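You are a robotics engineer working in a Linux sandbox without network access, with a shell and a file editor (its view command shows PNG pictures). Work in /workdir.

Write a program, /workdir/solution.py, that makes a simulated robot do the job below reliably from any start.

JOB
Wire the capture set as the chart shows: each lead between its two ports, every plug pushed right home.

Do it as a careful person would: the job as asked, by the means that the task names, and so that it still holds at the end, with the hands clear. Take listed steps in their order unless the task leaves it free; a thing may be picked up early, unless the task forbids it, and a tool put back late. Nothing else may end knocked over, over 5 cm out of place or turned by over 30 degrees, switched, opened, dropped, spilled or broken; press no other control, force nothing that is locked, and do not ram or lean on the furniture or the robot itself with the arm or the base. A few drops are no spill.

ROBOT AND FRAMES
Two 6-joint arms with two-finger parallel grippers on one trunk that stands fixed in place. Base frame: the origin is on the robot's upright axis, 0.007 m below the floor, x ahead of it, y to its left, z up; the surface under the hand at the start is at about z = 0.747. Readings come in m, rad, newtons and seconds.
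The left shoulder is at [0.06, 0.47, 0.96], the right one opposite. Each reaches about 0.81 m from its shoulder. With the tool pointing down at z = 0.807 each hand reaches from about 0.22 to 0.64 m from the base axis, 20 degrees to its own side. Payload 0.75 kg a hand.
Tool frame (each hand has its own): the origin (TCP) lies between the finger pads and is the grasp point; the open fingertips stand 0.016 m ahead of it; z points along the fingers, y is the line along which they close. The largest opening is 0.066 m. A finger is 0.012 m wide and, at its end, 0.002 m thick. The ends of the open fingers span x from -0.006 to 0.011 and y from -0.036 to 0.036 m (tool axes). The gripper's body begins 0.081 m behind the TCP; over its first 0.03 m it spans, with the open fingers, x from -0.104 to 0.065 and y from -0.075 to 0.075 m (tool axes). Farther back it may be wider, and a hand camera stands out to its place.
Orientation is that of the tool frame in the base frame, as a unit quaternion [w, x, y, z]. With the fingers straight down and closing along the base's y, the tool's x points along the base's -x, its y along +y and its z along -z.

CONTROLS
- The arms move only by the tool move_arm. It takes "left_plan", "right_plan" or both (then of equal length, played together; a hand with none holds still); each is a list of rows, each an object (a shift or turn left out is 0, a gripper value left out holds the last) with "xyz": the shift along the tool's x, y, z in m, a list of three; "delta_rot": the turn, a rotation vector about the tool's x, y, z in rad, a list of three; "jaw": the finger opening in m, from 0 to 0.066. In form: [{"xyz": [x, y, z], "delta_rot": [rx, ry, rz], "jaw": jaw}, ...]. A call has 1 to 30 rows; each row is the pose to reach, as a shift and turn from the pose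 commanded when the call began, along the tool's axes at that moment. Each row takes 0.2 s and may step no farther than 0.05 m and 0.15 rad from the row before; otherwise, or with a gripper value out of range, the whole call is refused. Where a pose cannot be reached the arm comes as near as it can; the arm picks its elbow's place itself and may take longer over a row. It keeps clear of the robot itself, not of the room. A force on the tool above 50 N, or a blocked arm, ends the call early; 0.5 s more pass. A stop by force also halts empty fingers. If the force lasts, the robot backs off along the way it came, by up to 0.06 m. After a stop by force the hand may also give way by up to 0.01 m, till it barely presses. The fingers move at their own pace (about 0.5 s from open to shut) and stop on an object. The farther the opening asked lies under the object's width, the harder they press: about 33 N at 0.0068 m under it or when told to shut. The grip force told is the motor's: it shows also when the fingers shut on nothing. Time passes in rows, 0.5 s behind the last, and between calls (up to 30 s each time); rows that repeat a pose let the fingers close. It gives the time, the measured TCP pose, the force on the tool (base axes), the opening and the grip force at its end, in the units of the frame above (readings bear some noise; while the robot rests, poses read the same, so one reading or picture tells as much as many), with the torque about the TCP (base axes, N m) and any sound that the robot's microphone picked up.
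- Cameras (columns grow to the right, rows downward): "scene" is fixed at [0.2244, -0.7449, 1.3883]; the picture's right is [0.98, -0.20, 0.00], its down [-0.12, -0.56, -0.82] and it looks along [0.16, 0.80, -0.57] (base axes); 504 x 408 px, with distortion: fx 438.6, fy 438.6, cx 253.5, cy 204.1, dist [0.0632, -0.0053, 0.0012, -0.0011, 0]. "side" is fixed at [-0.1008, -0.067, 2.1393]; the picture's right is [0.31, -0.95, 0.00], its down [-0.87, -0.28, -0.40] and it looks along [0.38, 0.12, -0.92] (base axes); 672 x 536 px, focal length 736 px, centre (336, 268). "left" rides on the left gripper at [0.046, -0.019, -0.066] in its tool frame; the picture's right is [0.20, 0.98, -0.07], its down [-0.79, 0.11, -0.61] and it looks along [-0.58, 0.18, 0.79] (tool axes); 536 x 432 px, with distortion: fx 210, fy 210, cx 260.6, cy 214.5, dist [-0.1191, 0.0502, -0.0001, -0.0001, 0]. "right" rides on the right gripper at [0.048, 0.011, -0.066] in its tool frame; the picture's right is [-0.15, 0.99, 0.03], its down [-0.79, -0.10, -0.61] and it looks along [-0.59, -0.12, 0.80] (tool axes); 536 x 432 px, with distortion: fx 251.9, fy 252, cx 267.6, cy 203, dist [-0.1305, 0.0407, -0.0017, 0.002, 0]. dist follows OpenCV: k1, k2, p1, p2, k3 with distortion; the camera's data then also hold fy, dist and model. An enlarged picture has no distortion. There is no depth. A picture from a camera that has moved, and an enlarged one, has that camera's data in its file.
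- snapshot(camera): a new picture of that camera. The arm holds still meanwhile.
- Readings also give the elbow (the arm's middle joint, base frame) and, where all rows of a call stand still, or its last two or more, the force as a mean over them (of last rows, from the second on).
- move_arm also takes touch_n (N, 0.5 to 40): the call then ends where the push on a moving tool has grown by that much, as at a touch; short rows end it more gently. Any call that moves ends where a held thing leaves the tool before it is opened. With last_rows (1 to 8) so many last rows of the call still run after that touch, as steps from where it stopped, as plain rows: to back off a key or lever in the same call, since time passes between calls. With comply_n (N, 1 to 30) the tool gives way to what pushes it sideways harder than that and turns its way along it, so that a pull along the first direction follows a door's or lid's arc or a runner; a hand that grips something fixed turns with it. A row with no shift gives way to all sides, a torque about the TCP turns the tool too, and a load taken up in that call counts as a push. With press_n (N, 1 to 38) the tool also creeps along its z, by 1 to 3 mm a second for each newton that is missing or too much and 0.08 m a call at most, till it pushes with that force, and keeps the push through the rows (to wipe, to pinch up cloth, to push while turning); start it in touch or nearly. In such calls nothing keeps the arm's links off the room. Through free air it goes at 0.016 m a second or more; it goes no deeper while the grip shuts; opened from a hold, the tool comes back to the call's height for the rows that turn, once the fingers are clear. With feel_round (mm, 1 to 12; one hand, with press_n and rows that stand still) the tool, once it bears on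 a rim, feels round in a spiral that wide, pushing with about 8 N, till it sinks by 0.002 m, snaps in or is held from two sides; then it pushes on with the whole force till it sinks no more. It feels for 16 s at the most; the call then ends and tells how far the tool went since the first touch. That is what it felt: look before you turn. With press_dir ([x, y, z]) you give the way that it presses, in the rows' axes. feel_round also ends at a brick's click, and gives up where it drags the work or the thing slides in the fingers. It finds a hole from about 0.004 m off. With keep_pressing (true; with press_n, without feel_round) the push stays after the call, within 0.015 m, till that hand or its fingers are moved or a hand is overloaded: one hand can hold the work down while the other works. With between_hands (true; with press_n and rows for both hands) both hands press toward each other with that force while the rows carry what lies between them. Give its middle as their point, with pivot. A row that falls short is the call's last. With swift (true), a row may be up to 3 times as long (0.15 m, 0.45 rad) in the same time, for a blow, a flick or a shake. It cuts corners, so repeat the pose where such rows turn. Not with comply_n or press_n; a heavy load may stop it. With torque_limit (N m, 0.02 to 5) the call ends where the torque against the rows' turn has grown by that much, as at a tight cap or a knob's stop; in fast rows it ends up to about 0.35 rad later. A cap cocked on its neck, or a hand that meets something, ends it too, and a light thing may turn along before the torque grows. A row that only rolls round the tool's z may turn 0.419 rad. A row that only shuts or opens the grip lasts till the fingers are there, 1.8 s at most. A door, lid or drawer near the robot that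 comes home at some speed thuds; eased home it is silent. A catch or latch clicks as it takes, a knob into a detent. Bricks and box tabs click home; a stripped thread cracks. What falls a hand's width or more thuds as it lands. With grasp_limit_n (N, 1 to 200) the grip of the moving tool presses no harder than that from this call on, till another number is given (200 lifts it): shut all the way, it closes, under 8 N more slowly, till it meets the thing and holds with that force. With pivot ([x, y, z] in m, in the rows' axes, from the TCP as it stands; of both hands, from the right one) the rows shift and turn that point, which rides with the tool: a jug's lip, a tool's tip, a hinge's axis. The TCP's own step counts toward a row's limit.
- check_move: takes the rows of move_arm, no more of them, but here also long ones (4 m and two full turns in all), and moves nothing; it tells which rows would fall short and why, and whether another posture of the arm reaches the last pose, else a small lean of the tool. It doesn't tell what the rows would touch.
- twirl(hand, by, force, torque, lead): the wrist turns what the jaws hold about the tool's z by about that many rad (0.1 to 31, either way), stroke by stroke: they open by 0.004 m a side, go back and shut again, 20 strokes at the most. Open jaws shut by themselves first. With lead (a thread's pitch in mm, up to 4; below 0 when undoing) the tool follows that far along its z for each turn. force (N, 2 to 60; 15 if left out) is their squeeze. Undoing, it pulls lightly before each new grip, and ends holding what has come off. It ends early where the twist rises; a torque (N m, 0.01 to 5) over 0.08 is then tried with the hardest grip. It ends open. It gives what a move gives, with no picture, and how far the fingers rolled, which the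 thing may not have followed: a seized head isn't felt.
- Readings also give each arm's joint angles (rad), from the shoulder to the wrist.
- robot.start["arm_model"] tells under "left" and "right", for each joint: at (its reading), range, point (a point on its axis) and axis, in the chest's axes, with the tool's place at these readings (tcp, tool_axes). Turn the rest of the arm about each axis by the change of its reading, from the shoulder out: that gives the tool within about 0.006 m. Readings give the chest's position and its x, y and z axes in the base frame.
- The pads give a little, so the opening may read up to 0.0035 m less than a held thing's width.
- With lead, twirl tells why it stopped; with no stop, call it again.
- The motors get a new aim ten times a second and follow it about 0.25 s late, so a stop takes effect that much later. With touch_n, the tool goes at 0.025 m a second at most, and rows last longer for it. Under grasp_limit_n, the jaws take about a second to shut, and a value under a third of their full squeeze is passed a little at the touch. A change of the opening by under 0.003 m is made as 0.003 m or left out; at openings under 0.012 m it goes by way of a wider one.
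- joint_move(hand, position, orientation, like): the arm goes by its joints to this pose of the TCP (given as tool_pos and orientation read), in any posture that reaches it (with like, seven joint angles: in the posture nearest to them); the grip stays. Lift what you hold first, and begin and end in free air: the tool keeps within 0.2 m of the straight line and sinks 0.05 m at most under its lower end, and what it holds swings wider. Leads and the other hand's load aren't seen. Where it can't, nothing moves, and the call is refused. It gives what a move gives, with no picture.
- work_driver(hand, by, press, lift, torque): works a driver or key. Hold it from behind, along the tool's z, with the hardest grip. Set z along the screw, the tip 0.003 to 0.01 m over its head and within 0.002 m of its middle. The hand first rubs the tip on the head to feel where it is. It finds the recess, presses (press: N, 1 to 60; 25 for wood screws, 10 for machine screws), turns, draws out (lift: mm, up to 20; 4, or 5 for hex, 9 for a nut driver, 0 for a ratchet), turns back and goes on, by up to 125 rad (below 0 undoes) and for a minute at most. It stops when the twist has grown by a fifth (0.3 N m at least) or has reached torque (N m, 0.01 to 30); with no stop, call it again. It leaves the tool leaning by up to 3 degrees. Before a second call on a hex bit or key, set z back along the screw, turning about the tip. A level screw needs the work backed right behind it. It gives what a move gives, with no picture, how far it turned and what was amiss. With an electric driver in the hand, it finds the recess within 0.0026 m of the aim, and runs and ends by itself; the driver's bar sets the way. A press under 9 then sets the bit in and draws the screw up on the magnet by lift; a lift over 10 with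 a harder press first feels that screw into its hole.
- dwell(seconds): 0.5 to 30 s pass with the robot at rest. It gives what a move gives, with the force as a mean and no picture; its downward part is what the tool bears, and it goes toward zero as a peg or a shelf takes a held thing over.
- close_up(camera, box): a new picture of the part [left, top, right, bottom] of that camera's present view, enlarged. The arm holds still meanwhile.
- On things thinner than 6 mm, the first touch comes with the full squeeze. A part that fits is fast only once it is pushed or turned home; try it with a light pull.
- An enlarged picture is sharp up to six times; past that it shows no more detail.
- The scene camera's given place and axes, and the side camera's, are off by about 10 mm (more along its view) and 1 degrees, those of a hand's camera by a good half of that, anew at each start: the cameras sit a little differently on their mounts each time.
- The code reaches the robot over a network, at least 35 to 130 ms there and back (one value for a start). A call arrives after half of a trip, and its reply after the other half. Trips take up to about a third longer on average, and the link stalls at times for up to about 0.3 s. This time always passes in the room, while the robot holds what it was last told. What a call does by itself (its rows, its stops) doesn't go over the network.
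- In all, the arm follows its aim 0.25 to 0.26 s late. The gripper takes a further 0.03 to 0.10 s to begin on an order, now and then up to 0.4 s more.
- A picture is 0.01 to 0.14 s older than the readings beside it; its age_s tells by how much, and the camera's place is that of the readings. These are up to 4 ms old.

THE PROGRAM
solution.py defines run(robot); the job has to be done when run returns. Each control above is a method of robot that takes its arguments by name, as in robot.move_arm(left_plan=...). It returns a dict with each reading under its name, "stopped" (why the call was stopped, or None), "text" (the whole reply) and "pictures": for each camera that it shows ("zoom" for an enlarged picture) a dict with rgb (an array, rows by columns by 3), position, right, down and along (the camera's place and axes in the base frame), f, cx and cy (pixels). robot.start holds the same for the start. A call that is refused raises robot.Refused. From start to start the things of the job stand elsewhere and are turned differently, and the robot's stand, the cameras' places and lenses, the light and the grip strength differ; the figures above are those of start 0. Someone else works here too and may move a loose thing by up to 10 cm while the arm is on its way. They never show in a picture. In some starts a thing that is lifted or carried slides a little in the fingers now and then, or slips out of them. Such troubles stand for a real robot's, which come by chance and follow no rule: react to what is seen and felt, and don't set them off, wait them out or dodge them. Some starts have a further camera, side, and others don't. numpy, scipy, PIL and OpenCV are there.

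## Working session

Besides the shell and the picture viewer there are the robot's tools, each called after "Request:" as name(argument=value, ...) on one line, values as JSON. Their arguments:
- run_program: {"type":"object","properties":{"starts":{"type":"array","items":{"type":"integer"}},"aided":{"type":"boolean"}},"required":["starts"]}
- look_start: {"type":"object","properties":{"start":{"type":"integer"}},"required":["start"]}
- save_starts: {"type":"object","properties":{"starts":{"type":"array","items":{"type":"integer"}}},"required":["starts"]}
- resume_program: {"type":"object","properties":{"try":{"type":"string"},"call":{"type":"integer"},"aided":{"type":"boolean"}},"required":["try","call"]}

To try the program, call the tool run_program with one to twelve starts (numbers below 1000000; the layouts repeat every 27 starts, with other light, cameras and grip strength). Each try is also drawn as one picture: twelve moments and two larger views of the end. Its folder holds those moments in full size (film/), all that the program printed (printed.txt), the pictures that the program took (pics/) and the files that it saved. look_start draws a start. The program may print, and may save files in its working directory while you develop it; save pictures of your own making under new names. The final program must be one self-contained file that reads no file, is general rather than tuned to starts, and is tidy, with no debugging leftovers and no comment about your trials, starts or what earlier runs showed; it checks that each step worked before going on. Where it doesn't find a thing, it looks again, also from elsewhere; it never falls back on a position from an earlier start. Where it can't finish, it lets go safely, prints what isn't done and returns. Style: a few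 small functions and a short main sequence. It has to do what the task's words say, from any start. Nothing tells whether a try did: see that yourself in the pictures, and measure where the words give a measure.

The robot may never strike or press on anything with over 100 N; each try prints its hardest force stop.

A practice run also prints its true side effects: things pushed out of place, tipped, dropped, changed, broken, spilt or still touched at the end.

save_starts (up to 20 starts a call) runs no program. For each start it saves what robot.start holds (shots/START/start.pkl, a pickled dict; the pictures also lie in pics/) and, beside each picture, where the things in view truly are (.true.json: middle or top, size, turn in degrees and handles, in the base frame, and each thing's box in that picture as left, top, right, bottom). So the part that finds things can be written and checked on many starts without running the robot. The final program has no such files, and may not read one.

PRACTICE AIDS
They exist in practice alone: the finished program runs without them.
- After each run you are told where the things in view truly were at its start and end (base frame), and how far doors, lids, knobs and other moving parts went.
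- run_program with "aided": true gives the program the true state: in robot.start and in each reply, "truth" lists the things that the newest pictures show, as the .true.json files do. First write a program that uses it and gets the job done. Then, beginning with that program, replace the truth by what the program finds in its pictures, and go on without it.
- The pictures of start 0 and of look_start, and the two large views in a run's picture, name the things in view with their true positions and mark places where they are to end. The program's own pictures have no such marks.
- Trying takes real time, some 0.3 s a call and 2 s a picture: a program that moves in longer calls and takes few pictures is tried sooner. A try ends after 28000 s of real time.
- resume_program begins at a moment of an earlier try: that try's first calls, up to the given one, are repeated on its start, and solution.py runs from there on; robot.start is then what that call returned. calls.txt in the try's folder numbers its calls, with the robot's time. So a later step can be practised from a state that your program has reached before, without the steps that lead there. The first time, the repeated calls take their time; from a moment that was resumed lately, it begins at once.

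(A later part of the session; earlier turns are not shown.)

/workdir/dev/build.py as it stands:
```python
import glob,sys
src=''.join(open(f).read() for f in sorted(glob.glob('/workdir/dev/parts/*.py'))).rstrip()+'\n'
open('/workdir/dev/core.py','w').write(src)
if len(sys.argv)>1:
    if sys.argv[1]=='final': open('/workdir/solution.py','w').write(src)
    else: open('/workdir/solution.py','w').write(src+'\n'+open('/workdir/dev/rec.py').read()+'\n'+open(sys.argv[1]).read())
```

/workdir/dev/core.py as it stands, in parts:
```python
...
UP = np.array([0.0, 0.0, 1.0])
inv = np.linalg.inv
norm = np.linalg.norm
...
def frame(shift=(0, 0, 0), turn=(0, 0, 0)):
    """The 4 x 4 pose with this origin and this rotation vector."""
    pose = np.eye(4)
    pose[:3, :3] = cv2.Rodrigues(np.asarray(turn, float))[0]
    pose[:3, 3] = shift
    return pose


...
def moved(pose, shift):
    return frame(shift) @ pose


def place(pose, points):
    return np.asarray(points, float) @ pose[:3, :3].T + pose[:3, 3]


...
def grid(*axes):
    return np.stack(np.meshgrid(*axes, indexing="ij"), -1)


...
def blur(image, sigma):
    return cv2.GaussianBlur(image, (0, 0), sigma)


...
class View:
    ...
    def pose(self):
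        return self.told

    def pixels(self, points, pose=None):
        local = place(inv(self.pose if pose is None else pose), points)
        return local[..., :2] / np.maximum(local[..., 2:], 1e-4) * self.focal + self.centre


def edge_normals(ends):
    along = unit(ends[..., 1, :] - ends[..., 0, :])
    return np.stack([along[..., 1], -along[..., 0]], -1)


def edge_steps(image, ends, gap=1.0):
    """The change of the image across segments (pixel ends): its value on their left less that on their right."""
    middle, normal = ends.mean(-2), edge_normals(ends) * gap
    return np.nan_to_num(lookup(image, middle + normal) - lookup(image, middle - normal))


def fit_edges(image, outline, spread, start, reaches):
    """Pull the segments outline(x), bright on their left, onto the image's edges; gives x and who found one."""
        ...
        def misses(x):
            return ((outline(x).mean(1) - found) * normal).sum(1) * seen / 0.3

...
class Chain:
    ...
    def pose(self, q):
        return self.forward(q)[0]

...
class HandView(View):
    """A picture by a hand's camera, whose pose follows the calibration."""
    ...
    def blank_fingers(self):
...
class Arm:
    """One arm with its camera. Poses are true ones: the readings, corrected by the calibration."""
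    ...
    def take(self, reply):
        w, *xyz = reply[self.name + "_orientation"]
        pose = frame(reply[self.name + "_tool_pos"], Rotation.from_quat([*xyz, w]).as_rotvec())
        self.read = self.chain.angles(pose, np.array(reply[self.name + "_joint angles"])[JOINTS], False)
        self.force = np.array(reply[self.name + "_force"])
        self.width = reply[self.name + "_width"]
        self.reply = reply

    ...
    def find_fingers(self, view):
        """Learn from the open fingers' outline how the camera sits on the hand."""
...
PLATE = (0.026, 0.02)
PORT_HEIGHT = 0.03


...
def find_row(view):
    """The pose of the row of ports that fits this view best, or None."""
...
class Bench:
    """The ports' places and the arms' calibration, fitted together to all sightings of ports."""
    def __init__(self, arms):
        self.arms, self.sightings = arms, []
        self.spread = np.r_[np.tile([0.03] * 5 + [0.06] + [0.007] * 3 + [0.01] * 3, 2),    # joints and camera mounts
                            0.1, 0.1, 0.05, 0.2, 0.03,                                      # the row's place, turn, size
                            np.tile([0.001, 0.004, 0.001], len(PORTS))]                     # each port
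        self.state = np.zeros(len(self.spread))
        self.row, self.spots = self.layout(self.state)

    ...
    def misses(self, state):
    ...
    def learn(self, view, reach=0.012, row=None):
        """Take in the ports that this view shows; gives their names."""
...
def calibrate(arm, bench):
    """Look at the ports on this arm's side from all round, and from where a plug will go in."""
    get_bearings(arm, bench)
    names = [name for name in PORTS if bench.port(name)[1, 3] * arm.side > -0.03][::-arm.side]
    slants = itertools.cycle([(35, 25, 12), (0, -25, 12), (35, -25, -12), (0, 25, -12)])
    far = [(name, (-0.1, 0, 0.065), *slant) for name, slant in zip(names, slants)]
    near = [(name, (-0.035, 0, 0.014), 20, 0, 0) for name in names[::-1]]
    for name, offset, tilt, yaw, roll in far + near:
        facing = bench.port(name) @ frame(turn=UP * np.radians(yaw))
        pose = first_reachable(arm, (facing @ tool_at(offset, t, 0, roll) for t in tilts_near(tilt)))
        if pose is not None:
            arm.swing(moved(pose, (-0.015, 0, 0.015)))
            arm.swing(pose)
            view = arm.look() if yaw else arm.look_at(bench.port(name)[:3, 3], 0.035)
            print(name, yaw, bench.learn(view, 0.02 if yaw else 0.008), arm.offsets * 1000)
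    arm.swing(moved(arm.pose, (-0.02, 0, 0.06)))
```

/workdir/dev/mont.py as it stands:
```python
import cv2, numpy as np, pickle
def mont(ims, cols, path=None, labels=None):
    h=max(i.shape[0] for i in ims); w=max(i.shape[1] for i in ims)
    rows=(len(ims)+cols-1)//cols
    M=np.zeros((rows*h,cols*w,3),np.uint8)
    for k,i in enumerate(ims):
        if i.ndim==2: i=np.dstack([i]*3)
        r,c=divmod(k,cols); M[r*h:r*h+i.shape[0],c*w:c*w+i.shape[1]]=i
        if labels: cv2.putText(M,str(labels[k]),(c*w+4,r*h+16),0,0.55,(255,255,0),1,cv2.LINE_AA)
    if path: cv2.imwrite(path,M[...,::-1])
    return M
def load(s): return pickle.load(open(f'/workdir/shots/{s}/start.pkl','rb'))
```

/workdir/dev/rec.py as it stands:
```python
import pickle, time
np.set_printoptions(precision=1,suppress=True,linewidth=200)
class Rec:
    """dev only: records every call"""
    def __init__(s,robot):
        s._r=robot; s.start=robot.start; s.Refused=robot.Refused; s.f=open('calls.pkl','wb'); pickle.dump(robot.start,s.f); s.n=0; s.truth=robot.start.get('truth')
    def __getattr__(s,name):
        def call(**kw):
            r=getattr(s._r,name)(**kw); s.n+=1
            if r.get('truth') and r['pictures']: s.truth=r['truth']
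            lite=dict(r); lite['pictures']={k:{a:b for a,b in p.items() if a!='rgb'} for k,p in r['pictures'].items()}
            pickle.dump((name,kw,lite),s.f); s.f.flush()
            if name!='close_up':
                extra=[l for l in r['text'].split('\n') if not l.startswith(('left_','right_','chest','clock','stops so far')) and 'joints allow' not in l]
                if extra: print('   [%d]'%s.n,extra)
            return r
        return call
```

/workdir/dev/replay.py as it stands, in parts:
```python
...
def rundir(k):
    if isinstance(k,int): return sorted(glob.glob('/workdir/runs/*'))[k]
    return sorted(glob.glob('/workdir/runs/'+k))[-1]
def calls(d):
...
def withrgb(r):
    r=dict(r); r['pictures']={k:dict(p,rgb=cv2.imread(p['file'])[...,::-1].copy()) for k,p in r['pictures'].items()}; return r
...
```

View /workdir/view/a.png

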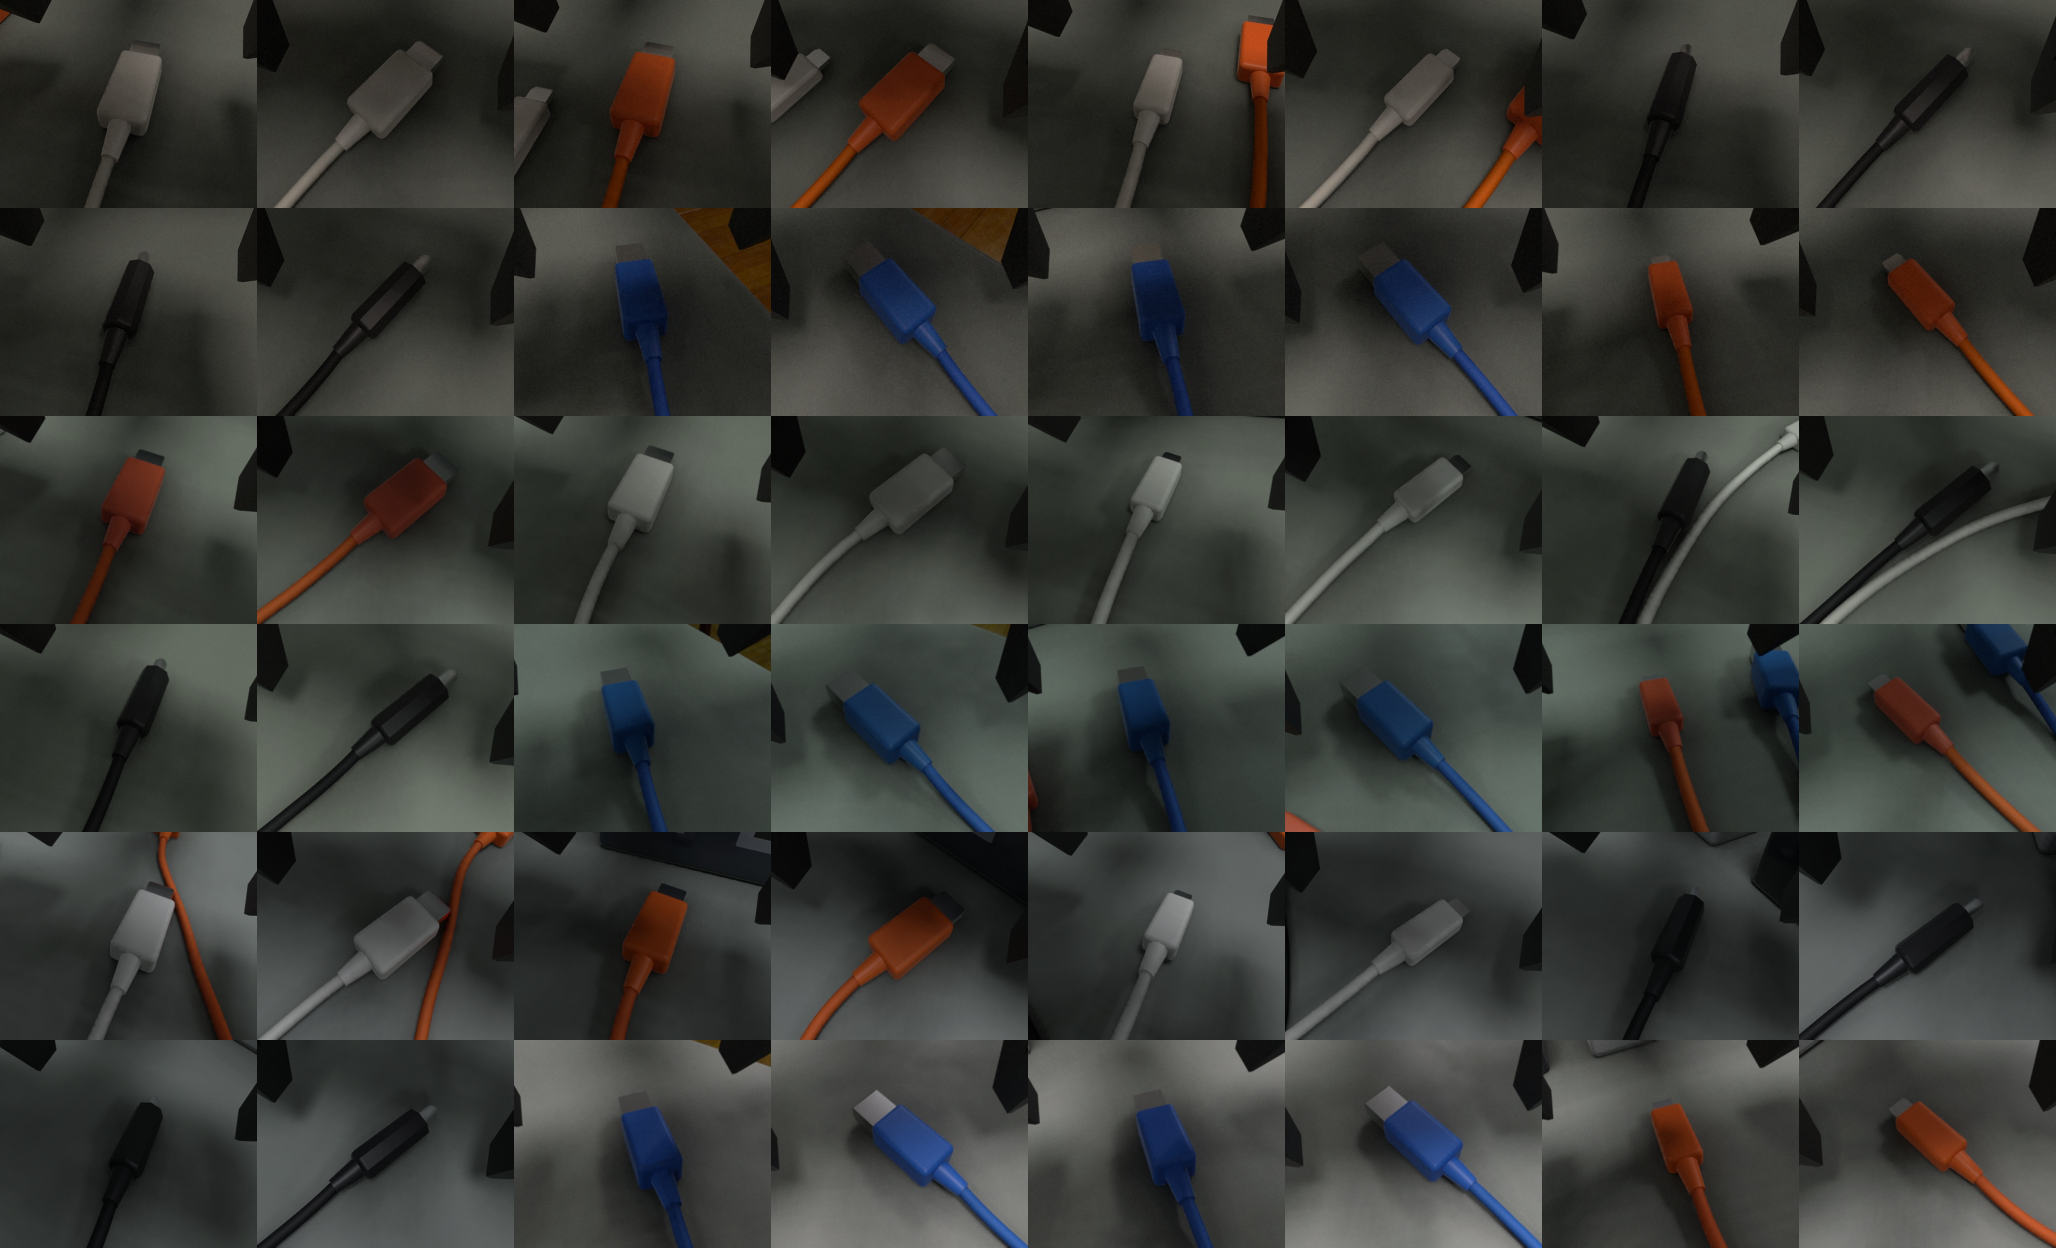

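```bash
cd /workdir/dev && python3 - <<'E'
p='/workdir/dev/parts/30_row.py'; s=open(p).read()
for a,b in (('0.385','0.391'),('0.264','0.271'),('0.194','0.201'),('0.105','0.104'),('0.0525','0.052'),('-0.142','-0.141'),('-0.198','-0.197')): s=s.replace(a+',',b+',')
s=s.replace('PORT_HEIGHT = 0.03\n','PORT_HEIGHT = 0.032\n')
s=s.replace('[0.03] * 5 + [0.06] + [0.007] * 3','[0.02, 0.007, 0.007, 0.05, 0.025, 0.05] + [0.007] * 3').replace('[0.001, 0.004, 0.001]','[0.0005, 0.001, 0.0005]')
open(p,'w').write(s)
p='/workdir/dev/parts/35_calib.py'; s=open(p).read()
s=s.replace('print(name, yaw, bench.learn(view, 0.02 if yaw else 0.008), arm.offsets * 1000)','bench.learn(view, 0.02 if yaw else 0.008)')
open(p,'w').write(s)
E
python3 build.py
cat > cal.py <<'E'
from core import *
from replay import *
import os,sys
np.set_printoptions(precision=1,suppress=True,linewidth=200)
def show(v,g=0.6): return (255*(np.nan_to_num(v.rgb,nan=30)/255)**g).astype('uint8').copy()
def dots(im,P,ok=None,r=1.2):
    for i,p in enumerate(P): cv2.circle(im,tuple(np.round(np.clip(p,-1e4,1e4)*16).astype(int)),int(r*16),(0,255,0) if ok is None or ok[i] else (255,0,255),-1,cv2.LINE_AA,4)
    return im
def calibrated(d):
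    """replays the calibration of exp2"""
    st,C=calls(d)
    class R: start=st
    A={h:Arm(R,h) for h in ('left','right')}; B=Bench(list(A.values())); good={'left':0,'right':0}; V=[]; T=None
    for n,kw,r in C:
        if n=='snapshot': T=r['truth']
        if n!='close_up':
            for a in A.values(): a.take(r)
            continue
        a=A[kw['camera']]; v=HandView(withrgb(r)['pictures']['zoom'],a)
        if a.tips_seen is None: a.find_fingers(v); continue
        v.blank_fingers()
        if T: V.append(v)
        elif good[a.name]<2:
            row=find_row(v); good[a.name]+= row is not None and len(B.learn(v,0.015,row))>=3
        else: B.learn(v,0.02 if kw['box'][2]-kw['box'][0]>500 else 0.008)
    for a in A.values(): a.robot=None
    return A,B,V,T
if __name__=='__main__':
    for s in (0,1,2,12,13,17):
        o=calibrated(rundir('010_start%d'%s)); pickle.dump(o,open('/tmp/cal%d.pkl'%s,'wb')); B=o[1]
        print(s,B.state[[0,1,2,12,13,14,28]]*1000,round(B.misses(B.state).std(),2),round(B.table,4),min(t['foot_top_z'][0] for t in o[3] if 'plug' in t['name']),B.state[29:].reshape(-1,3).T*1000)
E
python3 cal.py
```

```text
Traceback (most recent call last):
  File "/workdir/dev/cal.py", line 30, in <module>
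    o=calibrated(rundir('010_start%d'%s)); pickle.dump(o,open('/tmp/cal%d.pkl'%s,'wb')); B=o[1]
  File "/workdir/dev/cal.py", line 17, in calibrated
    for a in A.values(): a.take(r)
                         ~~~~~~^^^
  File "/workdir/dev/core.py", line 261, in take
    w, *xyz = reply[self.name + "_orientation"]
              ~~~~~^^^^^^^^^^^^^^^^^^^^^^^^^^^^
KeyError: 'left_orientation'
```

```bash
cd /workdir/dev && sed -i "s/if n=='snapshot': T=r\['truth'\]/if n=='snapshot': T=r['truth']; continue/" cal.py && python3 cal.py
```

```text
0 [ 3.   0.9 -5.7 12.5 -4.1 -2.5 -0.7] 0.43 0.749 0.746 [[ 0.1  0.   0.1 -0.  -0.2 -0.2 -0.  -0.1 -0.1  0.4]
 [-0.1 -0.   0.1  0.2  0.  -0.1  0.1 -0.3 -0.3  0.4]
 [-0.1 -0.  -0.  -0.  -0.1 -0.   0.1  0.1  0.1  0.1]]
1 [ -9.8  -2.8  -3.7 -11.5  -6.5   4.1  -0.9] 0.57 0.7319 0.73 [[ 0.1 -0.2  0.1  0.1 -0.  -0.1 -0.   0.2 -0.2  0.1]
 [ 0.3  0.1  0.1 -0.2 -0.3 -0.3 -0.   0.2  0.   0.2]
 [-0.1  0.2  0.1  0.1  0.2  0.4  0.3 -0.6 -0.1 -0.6]]
2 [-10.5  -3.9   1.  -15.5   4.4  -5.1  -0.9] 0.5 0.7446 0.745 [[ 0.2 -0.2  0.1 -0.2 -0.1  0.3  0.  -0.3 -0.1  0.3]
 [-0.1  0.3  0.  -0.1 -0.1  0.  -0.1  0.  -0.2  0.3]
 [ 0.2  0.4  0.2  0.1 -0.1 -0.3 -0.1 -0.  -0.1 -0.3]]
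12 [34.3  3.1 -2.3 13.6 -2.9  4.  -1.3] 0.75 0.737 0.735 [[-0.   0.2  0.2  0.1 -0.3 -0.2 -0.1 -0.2 -0.   0.3]
 [-0.5 -0.   0.2  0.2  0.3  0.4  0.1 -0.4 -0.5  0.1]
 [-0.5 -0.   0.1  0.1  0.3  0.2  0.2  0.2 -0.  -0.5]]
13 [ 4.2  1.  -3.  -6.7 -3.4  2.2 -1.5] 0.35 0.7366 0.736 [[ 0.  -0.   0.1  0.1 -0.2 -0.1 -0.  -0.  -0.1  0.2]
 [-0.3 -0.1  0.2  0.1  0.1  0.1  0.1  0.  -0.2 -0.2]
 [-0.1  0.2  0.1  0.2  0.1  0.1 -0.  -0.3 -0.1 -0.2]]
17 [-29.1  -1.3   4.2 -19.4   0.    2.8   0.7] 0.39 0.7355 0.736 [[-0.1 -0.1 -0.1  0.1  0.2  0.3  0.2 -0.1 -0.1 -0.2]
 [ 0.8 -0.  -0.3 -0.4 -0.4 -0.3 -0.1  0.1  0.1  0.4]
 [ 0.   0.1  0.1  0.2 -0.2 -0.2 -0.1 -0.1  0.   0.1]]
```

```bash
cd /workdir/dev && cat > parts/40_plug.py <<'E'
# ---------------------------------------------------------------- plugs

# A plug's frame: the origin where its body meets the port when it is home, x the way in, z up.
Shape = namedtuple("Shape", "length width height rounding boot nose")
SHAPES = {"A": Shape(0.024, 0.016, 0.009, 0.002, 0.0035, 0.011), "C": Shape(0.022, 0.012, 0.007, 0.002, 0.003, 0.007),
          "net": Shape(0.024, 0.014, 0.012, 0.002, 0.0035, 0.013), "barrel": Shape(0.026, 0.011, 0.011, 0.0, 0.0035, 0.01)}
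BOOT_LENGTH = 0.012
BOOT_END = 0.0023


def ring(x, radius, count):
    angles = (np.arange(count) + 0.5) * 2 * np.pi / count
    return np.c_[np.full(count, x), radius * np.cos(angles), radius * np.sin(angles)]


def plug_parts(shape):
    """The body and the boot, each as corner points and the radius that rounds them."""
    if shape.rounding:
        half = np.array(shape[:3]) / 2 - shape.rounding
        body = grid(*[[-1, 1]] * 3).reshape(-1, 3) * half - [shape.length / 2, 0, 0]
    else:
        body = np.r_[ring(0, shape.width * 0.541, 8), ring(-shape.length, shape.width * 0.541, 8)]
    return [(body, shape.rounding), (np.r_[ring(-shape.length, shape.boot, 16), ring(-shape.length - BOOT_LENGTH, BOOT_END, 16)], 0)]


def plug_silhouette(view, pose, shape, measured=None):
    """Short segments (plug frame) along the plug's outline in this view, and how far outside of them it runs."""
    parts = plug_parts(shape)
    flat = [view.pixels(place(pose, corners)).astype(np.float32) for corners, _ in parts]
    scale = view.focal / place(inv(view.pose), pose[:3, 3])[2]
    segments, radii = [], []
    for k, (corners, radius) in enumerate(plug_parts(measured or shape)):
        hull = cv2.convexHull(flat[k], returnPoints=False).ravel()
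        for a, b in zip(hull, np.roll(hull, -1)):
            stops = np.linspace(0, 1, round(norm(flat[k][a] - flat[k][b]) / scale / 0.0015) + 1)
            for pair in zip(stops[:-1], stops[1:]):
                middle = flat[k][a] + (flat[k][b] - flat[k][a]) * np.mean(pair)
                if cv2.pointPolygonTest(cv2.convexHull(flat[1 - k]), middle.tolist(), True) < -(parts[1 - k][1] + 0.001) * scale:
                    segments.append(corners[a] + np.outer(pair, corners[b] - corners[a]))
                    radii.append(radius * scale)
    return np.array(segments), np.array(radii)


def plug_outline(view, pose, silhouette):
    ends = view.pixels(place(pose, silhouette[0]))
    return ends + (edge_normals(ends) * silhouette[1][:, None])[..., None, :]


def unlike(rgb, colour):
    """A picture that is dark where things have this colour."""
    red, green, blue = np.moveaxis(np.log(rgb + 12), -1, 0)
    return 60 * {"orange": (green + blue) / 2 - red, "blue": red - blue, "black": np.maximum(red, blue), "white": -np.minimum(red, blue)}[colour]


E
python3 build.py; cat > an10.py <<'E'
from cal import *
from mont import *
ims=[]; D={k:[] for k in SHAPES}
for s in (0,1,2,12,13,17):
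    A,B,V,T=pickle.load(open('/tmp/cal%d.pkl'%s,'rb'))
    for t in T:
        if 'plug' not in t['name']: continue
        c=np.array(t['centre']); col=t['name'].split()[0]; kind={'black':'barrel','blue':'net'}.get(col) or ('A' if t['size'][2]>0.044 else 'C'); sh=SHAPES[kind]
        vs=[v for v in V if norm(v.pixels(c)-v.centre*0-[268,217])<50 and norm(v.pose[:3,3]-c)<0.14]
        if len(vs)!=2: print('skip',s,t['name'],len(vs)); continue
        p0=frame(c,UP*np.radians(t['yaw']+90))@frame(((sh.length+0.012-sh.nose)/2,0,0)); mid=frame((-0.015,0,0))
        img=np.vstack([unlike(v.rgb,col) for v in vs]); H=vs[0].grey.shape[0]
        P=lambda x:p0@mid@frame(x[:3],x[3:6])@inv(mid)
        S0=[plug_silhouette(v,p0,sh) for v in vs]
        out=lambda x:np.concatenate([plug_outline(v,P(x),S0[i])+[0,H*i] for i,v in enumerate(vs)])
        sp=[.003]*3+[.1,.05,.05]
        x,ok=fit_edges(blur(img,1.2),out,sp,np.zeros(6),(24,12,6,4)); p1=P(x)
        out2=lambda x:np.concatenate([plug_outline(v,P(x),plug_silhouette(v,p1,sh,Shape(*(np.array(sh)+np.r_[x[6:],0]*(np.array(sh)>0)))))+[0,H*i] for i,v in enumerate(vs)])
        x2,ok2=fit_edges(blur(img,1.2),out2,sp+[.002]*3+[.001,.001],np.r_[x,np.zeros(5)],(8,4))
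        D[kind].append(np.r_[x2*1000,ok2.mean()*100,ok.mean()*100])
        if len(sys.argv)>1: print(s,col,kind,x*1000,round(ok.mean(),2),t['tilt'])
        im=dots(np.vstack([show(v) for v in vs]),out(x).mean(1),ok,2); ims.append(cv2.resize(im[::-1,::-1][:,90:-90],None,fx=.5,fy=.5,interpolation=cv2.INTER_AREA))
for k,d in D.items(): d=np.array(d); print(k,np.median(d,0),'\n   ',np.median(np.abs(d-np.median(d,0)),0)*1.48)
mont(ims[:8]+ims[16:24]+ims[-8:],8,'/workdir/view/a.png')
E
python3 an10.py
```

```text
A [ 2.1 -1.   2.   1.9 -8.  -2.8  1.8  0.3 -1.2 -1.9  0.3 70.2 34.7] 
    [ 3.9  3.2  2.6 49.1 25.7 14.7  1.4  0.6  0.8  0.8  0.3  9.4  7.2]
C [ 1.2 -0.5  1.3 -0.  17.9 -5.4  0.3 -0.4  0.5 -1.7  0.6 75.9 35.6] 
    [ 1.9  4.3  1.6 12.8 32.8 12.2  0.9  0.3  1.3  0.5  0.4  5.   9.3]
net [ -0.5   1.5   1.7 -10.1   2.3  -7.4   0.2   0.1   0.4  -1.6   0.2  71.3  40.6] 
    [ 3.8  3.7  1.4 40.3 35.7 14.7  0.8  0.2  0.8  0.4  0.1  9.4  5.6]
barrel [  1.2  -0.6   2.2 120.2   2.2   4.1   0.9   0.    0.    0.    0.   71.4  47.1] 
    [  3.3   2.6   1.5 374.7  28.9   8.    0.9   0.5   0.    0.    0.1   6.5   9.5]
```

View /workdir/view/a.png

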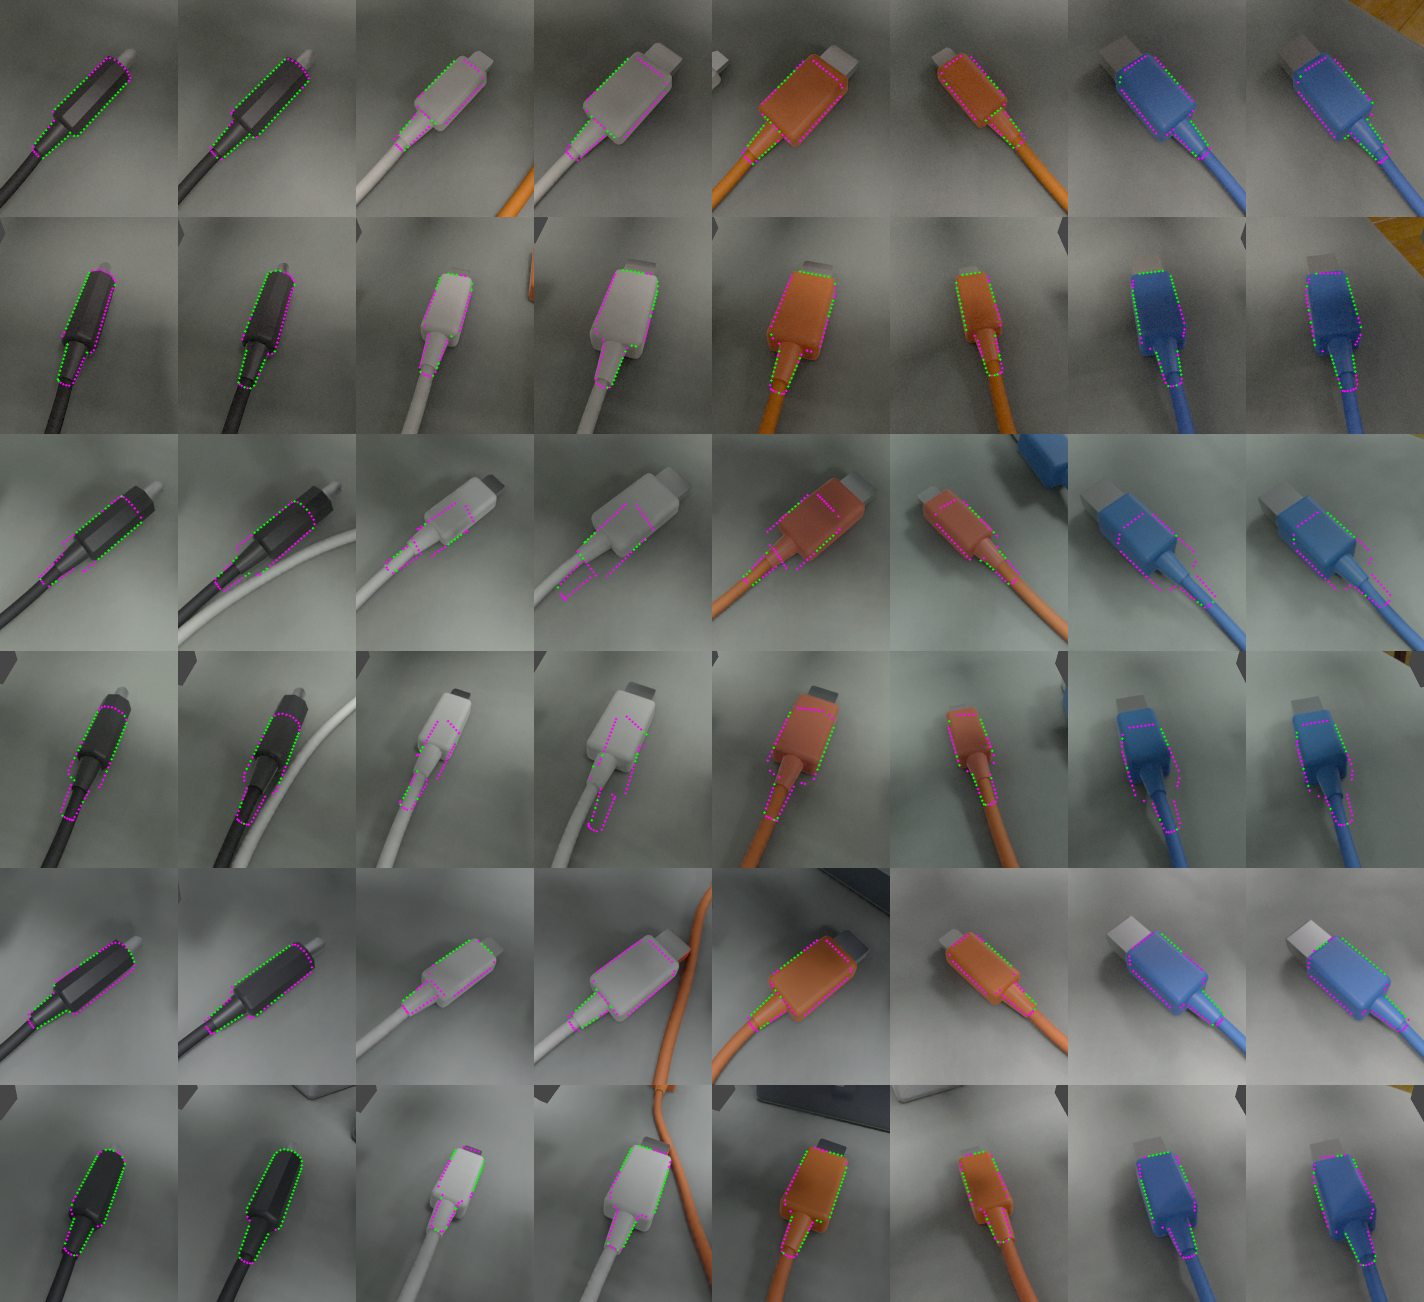

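```bash
cd /workdir/dev && cat > an10.py <<'E'
from cal import *
from mont import *
import core
J=[]
for s in (0,1,2,12,13,17):
    A,B,V,T=pickle.load(open('/tmp/cal%d.pkl'%s,'rb'))
    for t in T:
        if 'plug' not in t['name']: continue
        c=np.array(t['centre']); col=t['name'].split()[0]; kind={'black':'barrel','blue':'net'}.get(col) or ('A' if t['size'][2]>0.044 else 'C'); sh=SHAPES[kind]
        vs=[v for v in V if norm(v.pixels(c)-[268,217])<50 and norm(v.pose[:3,3]-c)<0.14]
        p0=frame(c,UP*np.radians(t['yaw']+90))@frame(((sh.length+0.012-sh.nose)/2,0,0))
        S=grid(np.arange(-.014,.0141,.0005),np.arange(-.012,.0121,.0005),np.arange(-.003,.0051,.001)).reshape(-1,3); sc=0
        for v in vs:
            sg,r=plug_silhouette(v,p0,sh); sc=sc+np.tanh(edge_steps(blur(unlike(v.rgb,col),2),plug_outline(v,np.eye(4),(place(p0,sg)+S[:,None,None],r)),5)/12).mean(1)
        J.append([s,col,kind,vs,moved(p0,S[sc.argmax()]),t,B.table])
mid=frame((-0.015,0,0))
for it in range(5):
  ims=[]; D={k:[] for k in SHAPES}
  for j in J:
        s,col,kind,vs,p0,t,tab=j; sh=SHAPES[kind]
        img=blur(np.vstack([unlike(v.rgb,col) for v in vs]),1.2); H=vs[0].grey.shape[0]
        P=lambda x:p0@mid@frame(x[:3],x[3:6])@inv(mid)
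        S0=[plug_silhouette(v,p0,sh) for v in vs]
        out=lambda x:np.concatenate([plug_outline(v,P(x),S0[i])+[0,H*i] for i,v in enumerate(vs)])
        sp=[.003]*3+[.05,.03,.05]
        out2=lambda x:np.concatenate([plug_outline(v,P(x),plug_silhouette(v,p0,sh,Shape(*(np.array(sh)+np.r_[x[6:],0]*(np.array(sh)>0)))))+[0,H*i] for i,v in enumerate(vs)])
        x2,ok2=fit_edges(img,out2,sp+[.002]*3+[.0005,.001],np.zeros(11),(12,6,4))
        x,ok=fit_edges(img,out,sp,np.zeros(6),(12,6,4))
        D[kind].append(np.r_[x2*1000,ok2.mean()*100,ok.mean()*100])
        if it==4:
            m=place(P(x),[-(sh.length+.012-sh.nose)/2,0,0])
            print(s,col,kind,(m-t['centre'])*1000,round((m[2]-tab-sh.height/2)*1000,1),x[3:]*1000,round(ok.mean(),2),t['tilt'],end=' | ' if len(ims)%2==0 else '\n')
        im=dots(np.vstack([show(v) for v in vs]),out(x).mean(1),ok,2); ims.append(cv2.resize(im[::-1,::-1][:,90:-90],None,fx=.5,fy=.5,interpolation=cv2.INTER_AREA))
  for k,d in D.items():
      d=np.array(d); SHAPES[k]=Shape(*(np.array(SHAPES[k])+np.r_[np.median(d,0)[6:11]/1000,0]))
      if it==4: print(k,np.array(SHAPES[k])*1000,np.median(d,0)[6:],np.median(np.abs(d-np.median(d,0)),0)[6:]*1.48)
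mont(ims[:8]+ims[-8:],8,'/workdir/view/a.png')
E
python3 an10.py
```

```text
0 black barrel [ 0.1 -1.   5. ] 3.5 [-211.6  -18.4  -11.9] 0.67 90 | 0 black barrel [ 0.5 -1.1  3.9] 2.4 [-105.   -16.7  -14.6] 0.76 90
0 white C [ 0.8 -0.   3.1] 1.1 [23.8 36.3  1.3] 0.74 90 | 0 white A [ 0.8 -0.8  3.4] 2.0 [-1.6 14.7  4.9] 0.78 90
0 orange A [ 0.9 -0.9  2.9] 1.5 [15.5 39.9  1.4] 0.71 90 | 0 orange C [ 1.4 -1.7  1.8] -0.1 [-9.7 -2.8  3.1] 0.63 90
0 blue net [ 1.5 -1.   2.9] 0.6 [ 30.1 -21.1   6.2] 0.78 90 | 0 blue net [ 1.7 -0.5  3.5] 1.2 [-4.5 -4.1 -3.1] 0.8 90
1 black barrel [ 3.7 -0.5  4.7] 3.3 [-29.6 -61.  -20. ] 0.77 90 | 1 black barrel [ 5.5 -0.4  2.6] 1.1 [-20.7 -56.1 -18.3] 0.66 90
1 white C [ 4.1 -1.5  3.9] 2.0 [54.5 78.7 19. ] 0.57 90 | 1 white A [ 5.4 -1.   3.4] 2.1 [-2.7  6.2 -0.2] 0.76 90
1 orange A [5.1 0.8 3.2] 1.8 [ 7.1 25.2  8.4] 0.65 90 | 1 orange C [3.9 1.7 3.9] 2.0 [-87.4  90.5 -23.8] 0.53 90
1 blue net [4.3 2.  3. ] 1.8 [-37.7  25.4  -7.8] 0.65 90 | 1 blue net [4.6 2.1 2.1] 0.8 [-20.6  42.2  -2.9] 0.71 90
2 black barrel [ 9.6 -0.9  1.8] 2.7 [-69.  -67.4 -26.5] 0.55 90 | 2 black barrel [10.3 -0.5  0.3] 1.2 [ -8.8 -64.6 -25. ] 0.54 90
2 white C [10.1  0.3  0.5] 0.9 [ 17.5 -10.2 -13.4] 0.86 90 | 2 white A [10.4 -0.1 -0.1] 0.9 [-22.8 -25.3 -15.3] 0.79 90
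2 orange A [10.8  0.1 -1.2] -0.2 [-28.9 -25.1 -14.8] 0.84 90 | 2 orange C [7.8 0.3 0.3] 0.8 [-29.1  28.3 -15.4] 0.76 90
2 blue net [7.9 0.7 0.5] 1.6 [-45.9  68.9 -29.7] 0.67 90 | 2 blue net [7.2 1.3 0.5] 1.6 [-55.   85.  -34.4] 0.61 90
12 black barrel [ 0.2 -3.2  2.5] 2.0 [-119.4  -23.8  -10.3] 0.63 90 | 12 black barrel [-1.4 -2.   4.1] 3.6 [ 43.1 -57.9 -37.8] 0.49 90
12 white C [-1.2 -0.5  1.4] 1.4 [ 53.5 120.1  -2.9] 0.57 86 | 12 white A [-1.9 -0.8  2.2] 1.8 [-14.   10.4  -6.3] 0.77 90
12 orange A [-1.5 -1.   0.9] 0.5 [-149.4  -26.7  -19.1] 0.49 90 | 12 orange C [-2.7 -2.5  1.5] 0.5 [-39.8  36.9  -5.9] 0.6 90
12 blue net [-3.6 -2.4  1.7] 0.4 [ 20.4 -20.4  21. ] 0.77 90 | 12 blue net [-3.6 -2.2  1.5] 0.2 [ -1.7 -18.9   1. ] 0.74 90
13 black barrel [-1.2  0.9  2.2] 2.0 [-11.1 -46.  -13. ] 0.73 90 | 13 black barrel [-0.7  0.8  3.2] 3.1 [ 76.4 -49.8 -14. ] 0.66 90
13 white C [-0.5  3.1  1.2] 0.7 [-30.  -23.1 -12. ] 0.83 90 | 13 white A [0.2 2.8 1.6] 1.6 [-18.7 -22.8  -9.3] 0.71 90
13 orange A [1.  3.2 1.1] 1.1 [-32.  -32.5  -3.1] 0.75 90 | 13 orange C [0.8 3.1 1.2] 0.7 [17.4 19.2  9.6] 0.85 90
13 blue net [1.3 3.6 1.1] 0.2 [21.4 12.7  0.7] 0.86 90 | 13 blue net [1.5 2.9 1.3] 0.4 [-5.7 36.1 -7.3] 0.85 90
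17 black barrel [ 0.5 -4.3  4. ] 6.1 [-315.4   -9.9   -4.4] 0.77 90 | 17 black barrel [ 1.1 -4.1  3.1] 5.1 [-182.9  -25.1   -6.1] 0.55 90
17 white C [-0.6 -3.   0.1] 3.7 [-37.2  84.1  -5.6] 0.75 86 | 17 white A [ 0.1 -4.6  1.6] 3.7 [-1.4 83.5 19. ] 0.43 90
17 orange A [ 1.  -4.1 -0.6] 1.5 [4.4 2.3 0.5] 0.78 90 | 17 orange C [-1.7 -3.  -0.6] 2.0 [105.4 -22.8   4.4] 0.68 90
17 blue net [-2.4 -2.4 -1.3] 0.8 [-26.3  63.4 -36.3] 0.73 90 | 17 blue net [-4.4 -0.8 -0.1] 2.0 [-32.3  39.6 -30.8] 0.68 90
A [27.2 16.5  8.8  0.7  3.9 11. ] [-0.  -0.  -0.   0.   0.  79.4 75.6] [1.2 0.4 0.9 0.7 0.3 4.8 6. ]
C [23.7 11.9  8.   0.5  3.7  7. ] [ 0.1  0.1  0.1  0.2 -0.  79.7 71. ] [ 1.   0.6  0.9  1.2  0.2  4.2 16.7]
net [25.  14.5 12.7  0.8  3.7 13. ] [-0.   0.  -0.   0.  -0.  78.5 73.6] [0.5 0.4 0.4 0.5 0.  3.9 8.7]
barrel [26.6 10.3 11.   0.   3.6 10. ] [-0.  -0.   0.   0.  -0.  75.2 65.8] [ 0.4  0.3  0.   0.   0.1  5.3 15.3]
```

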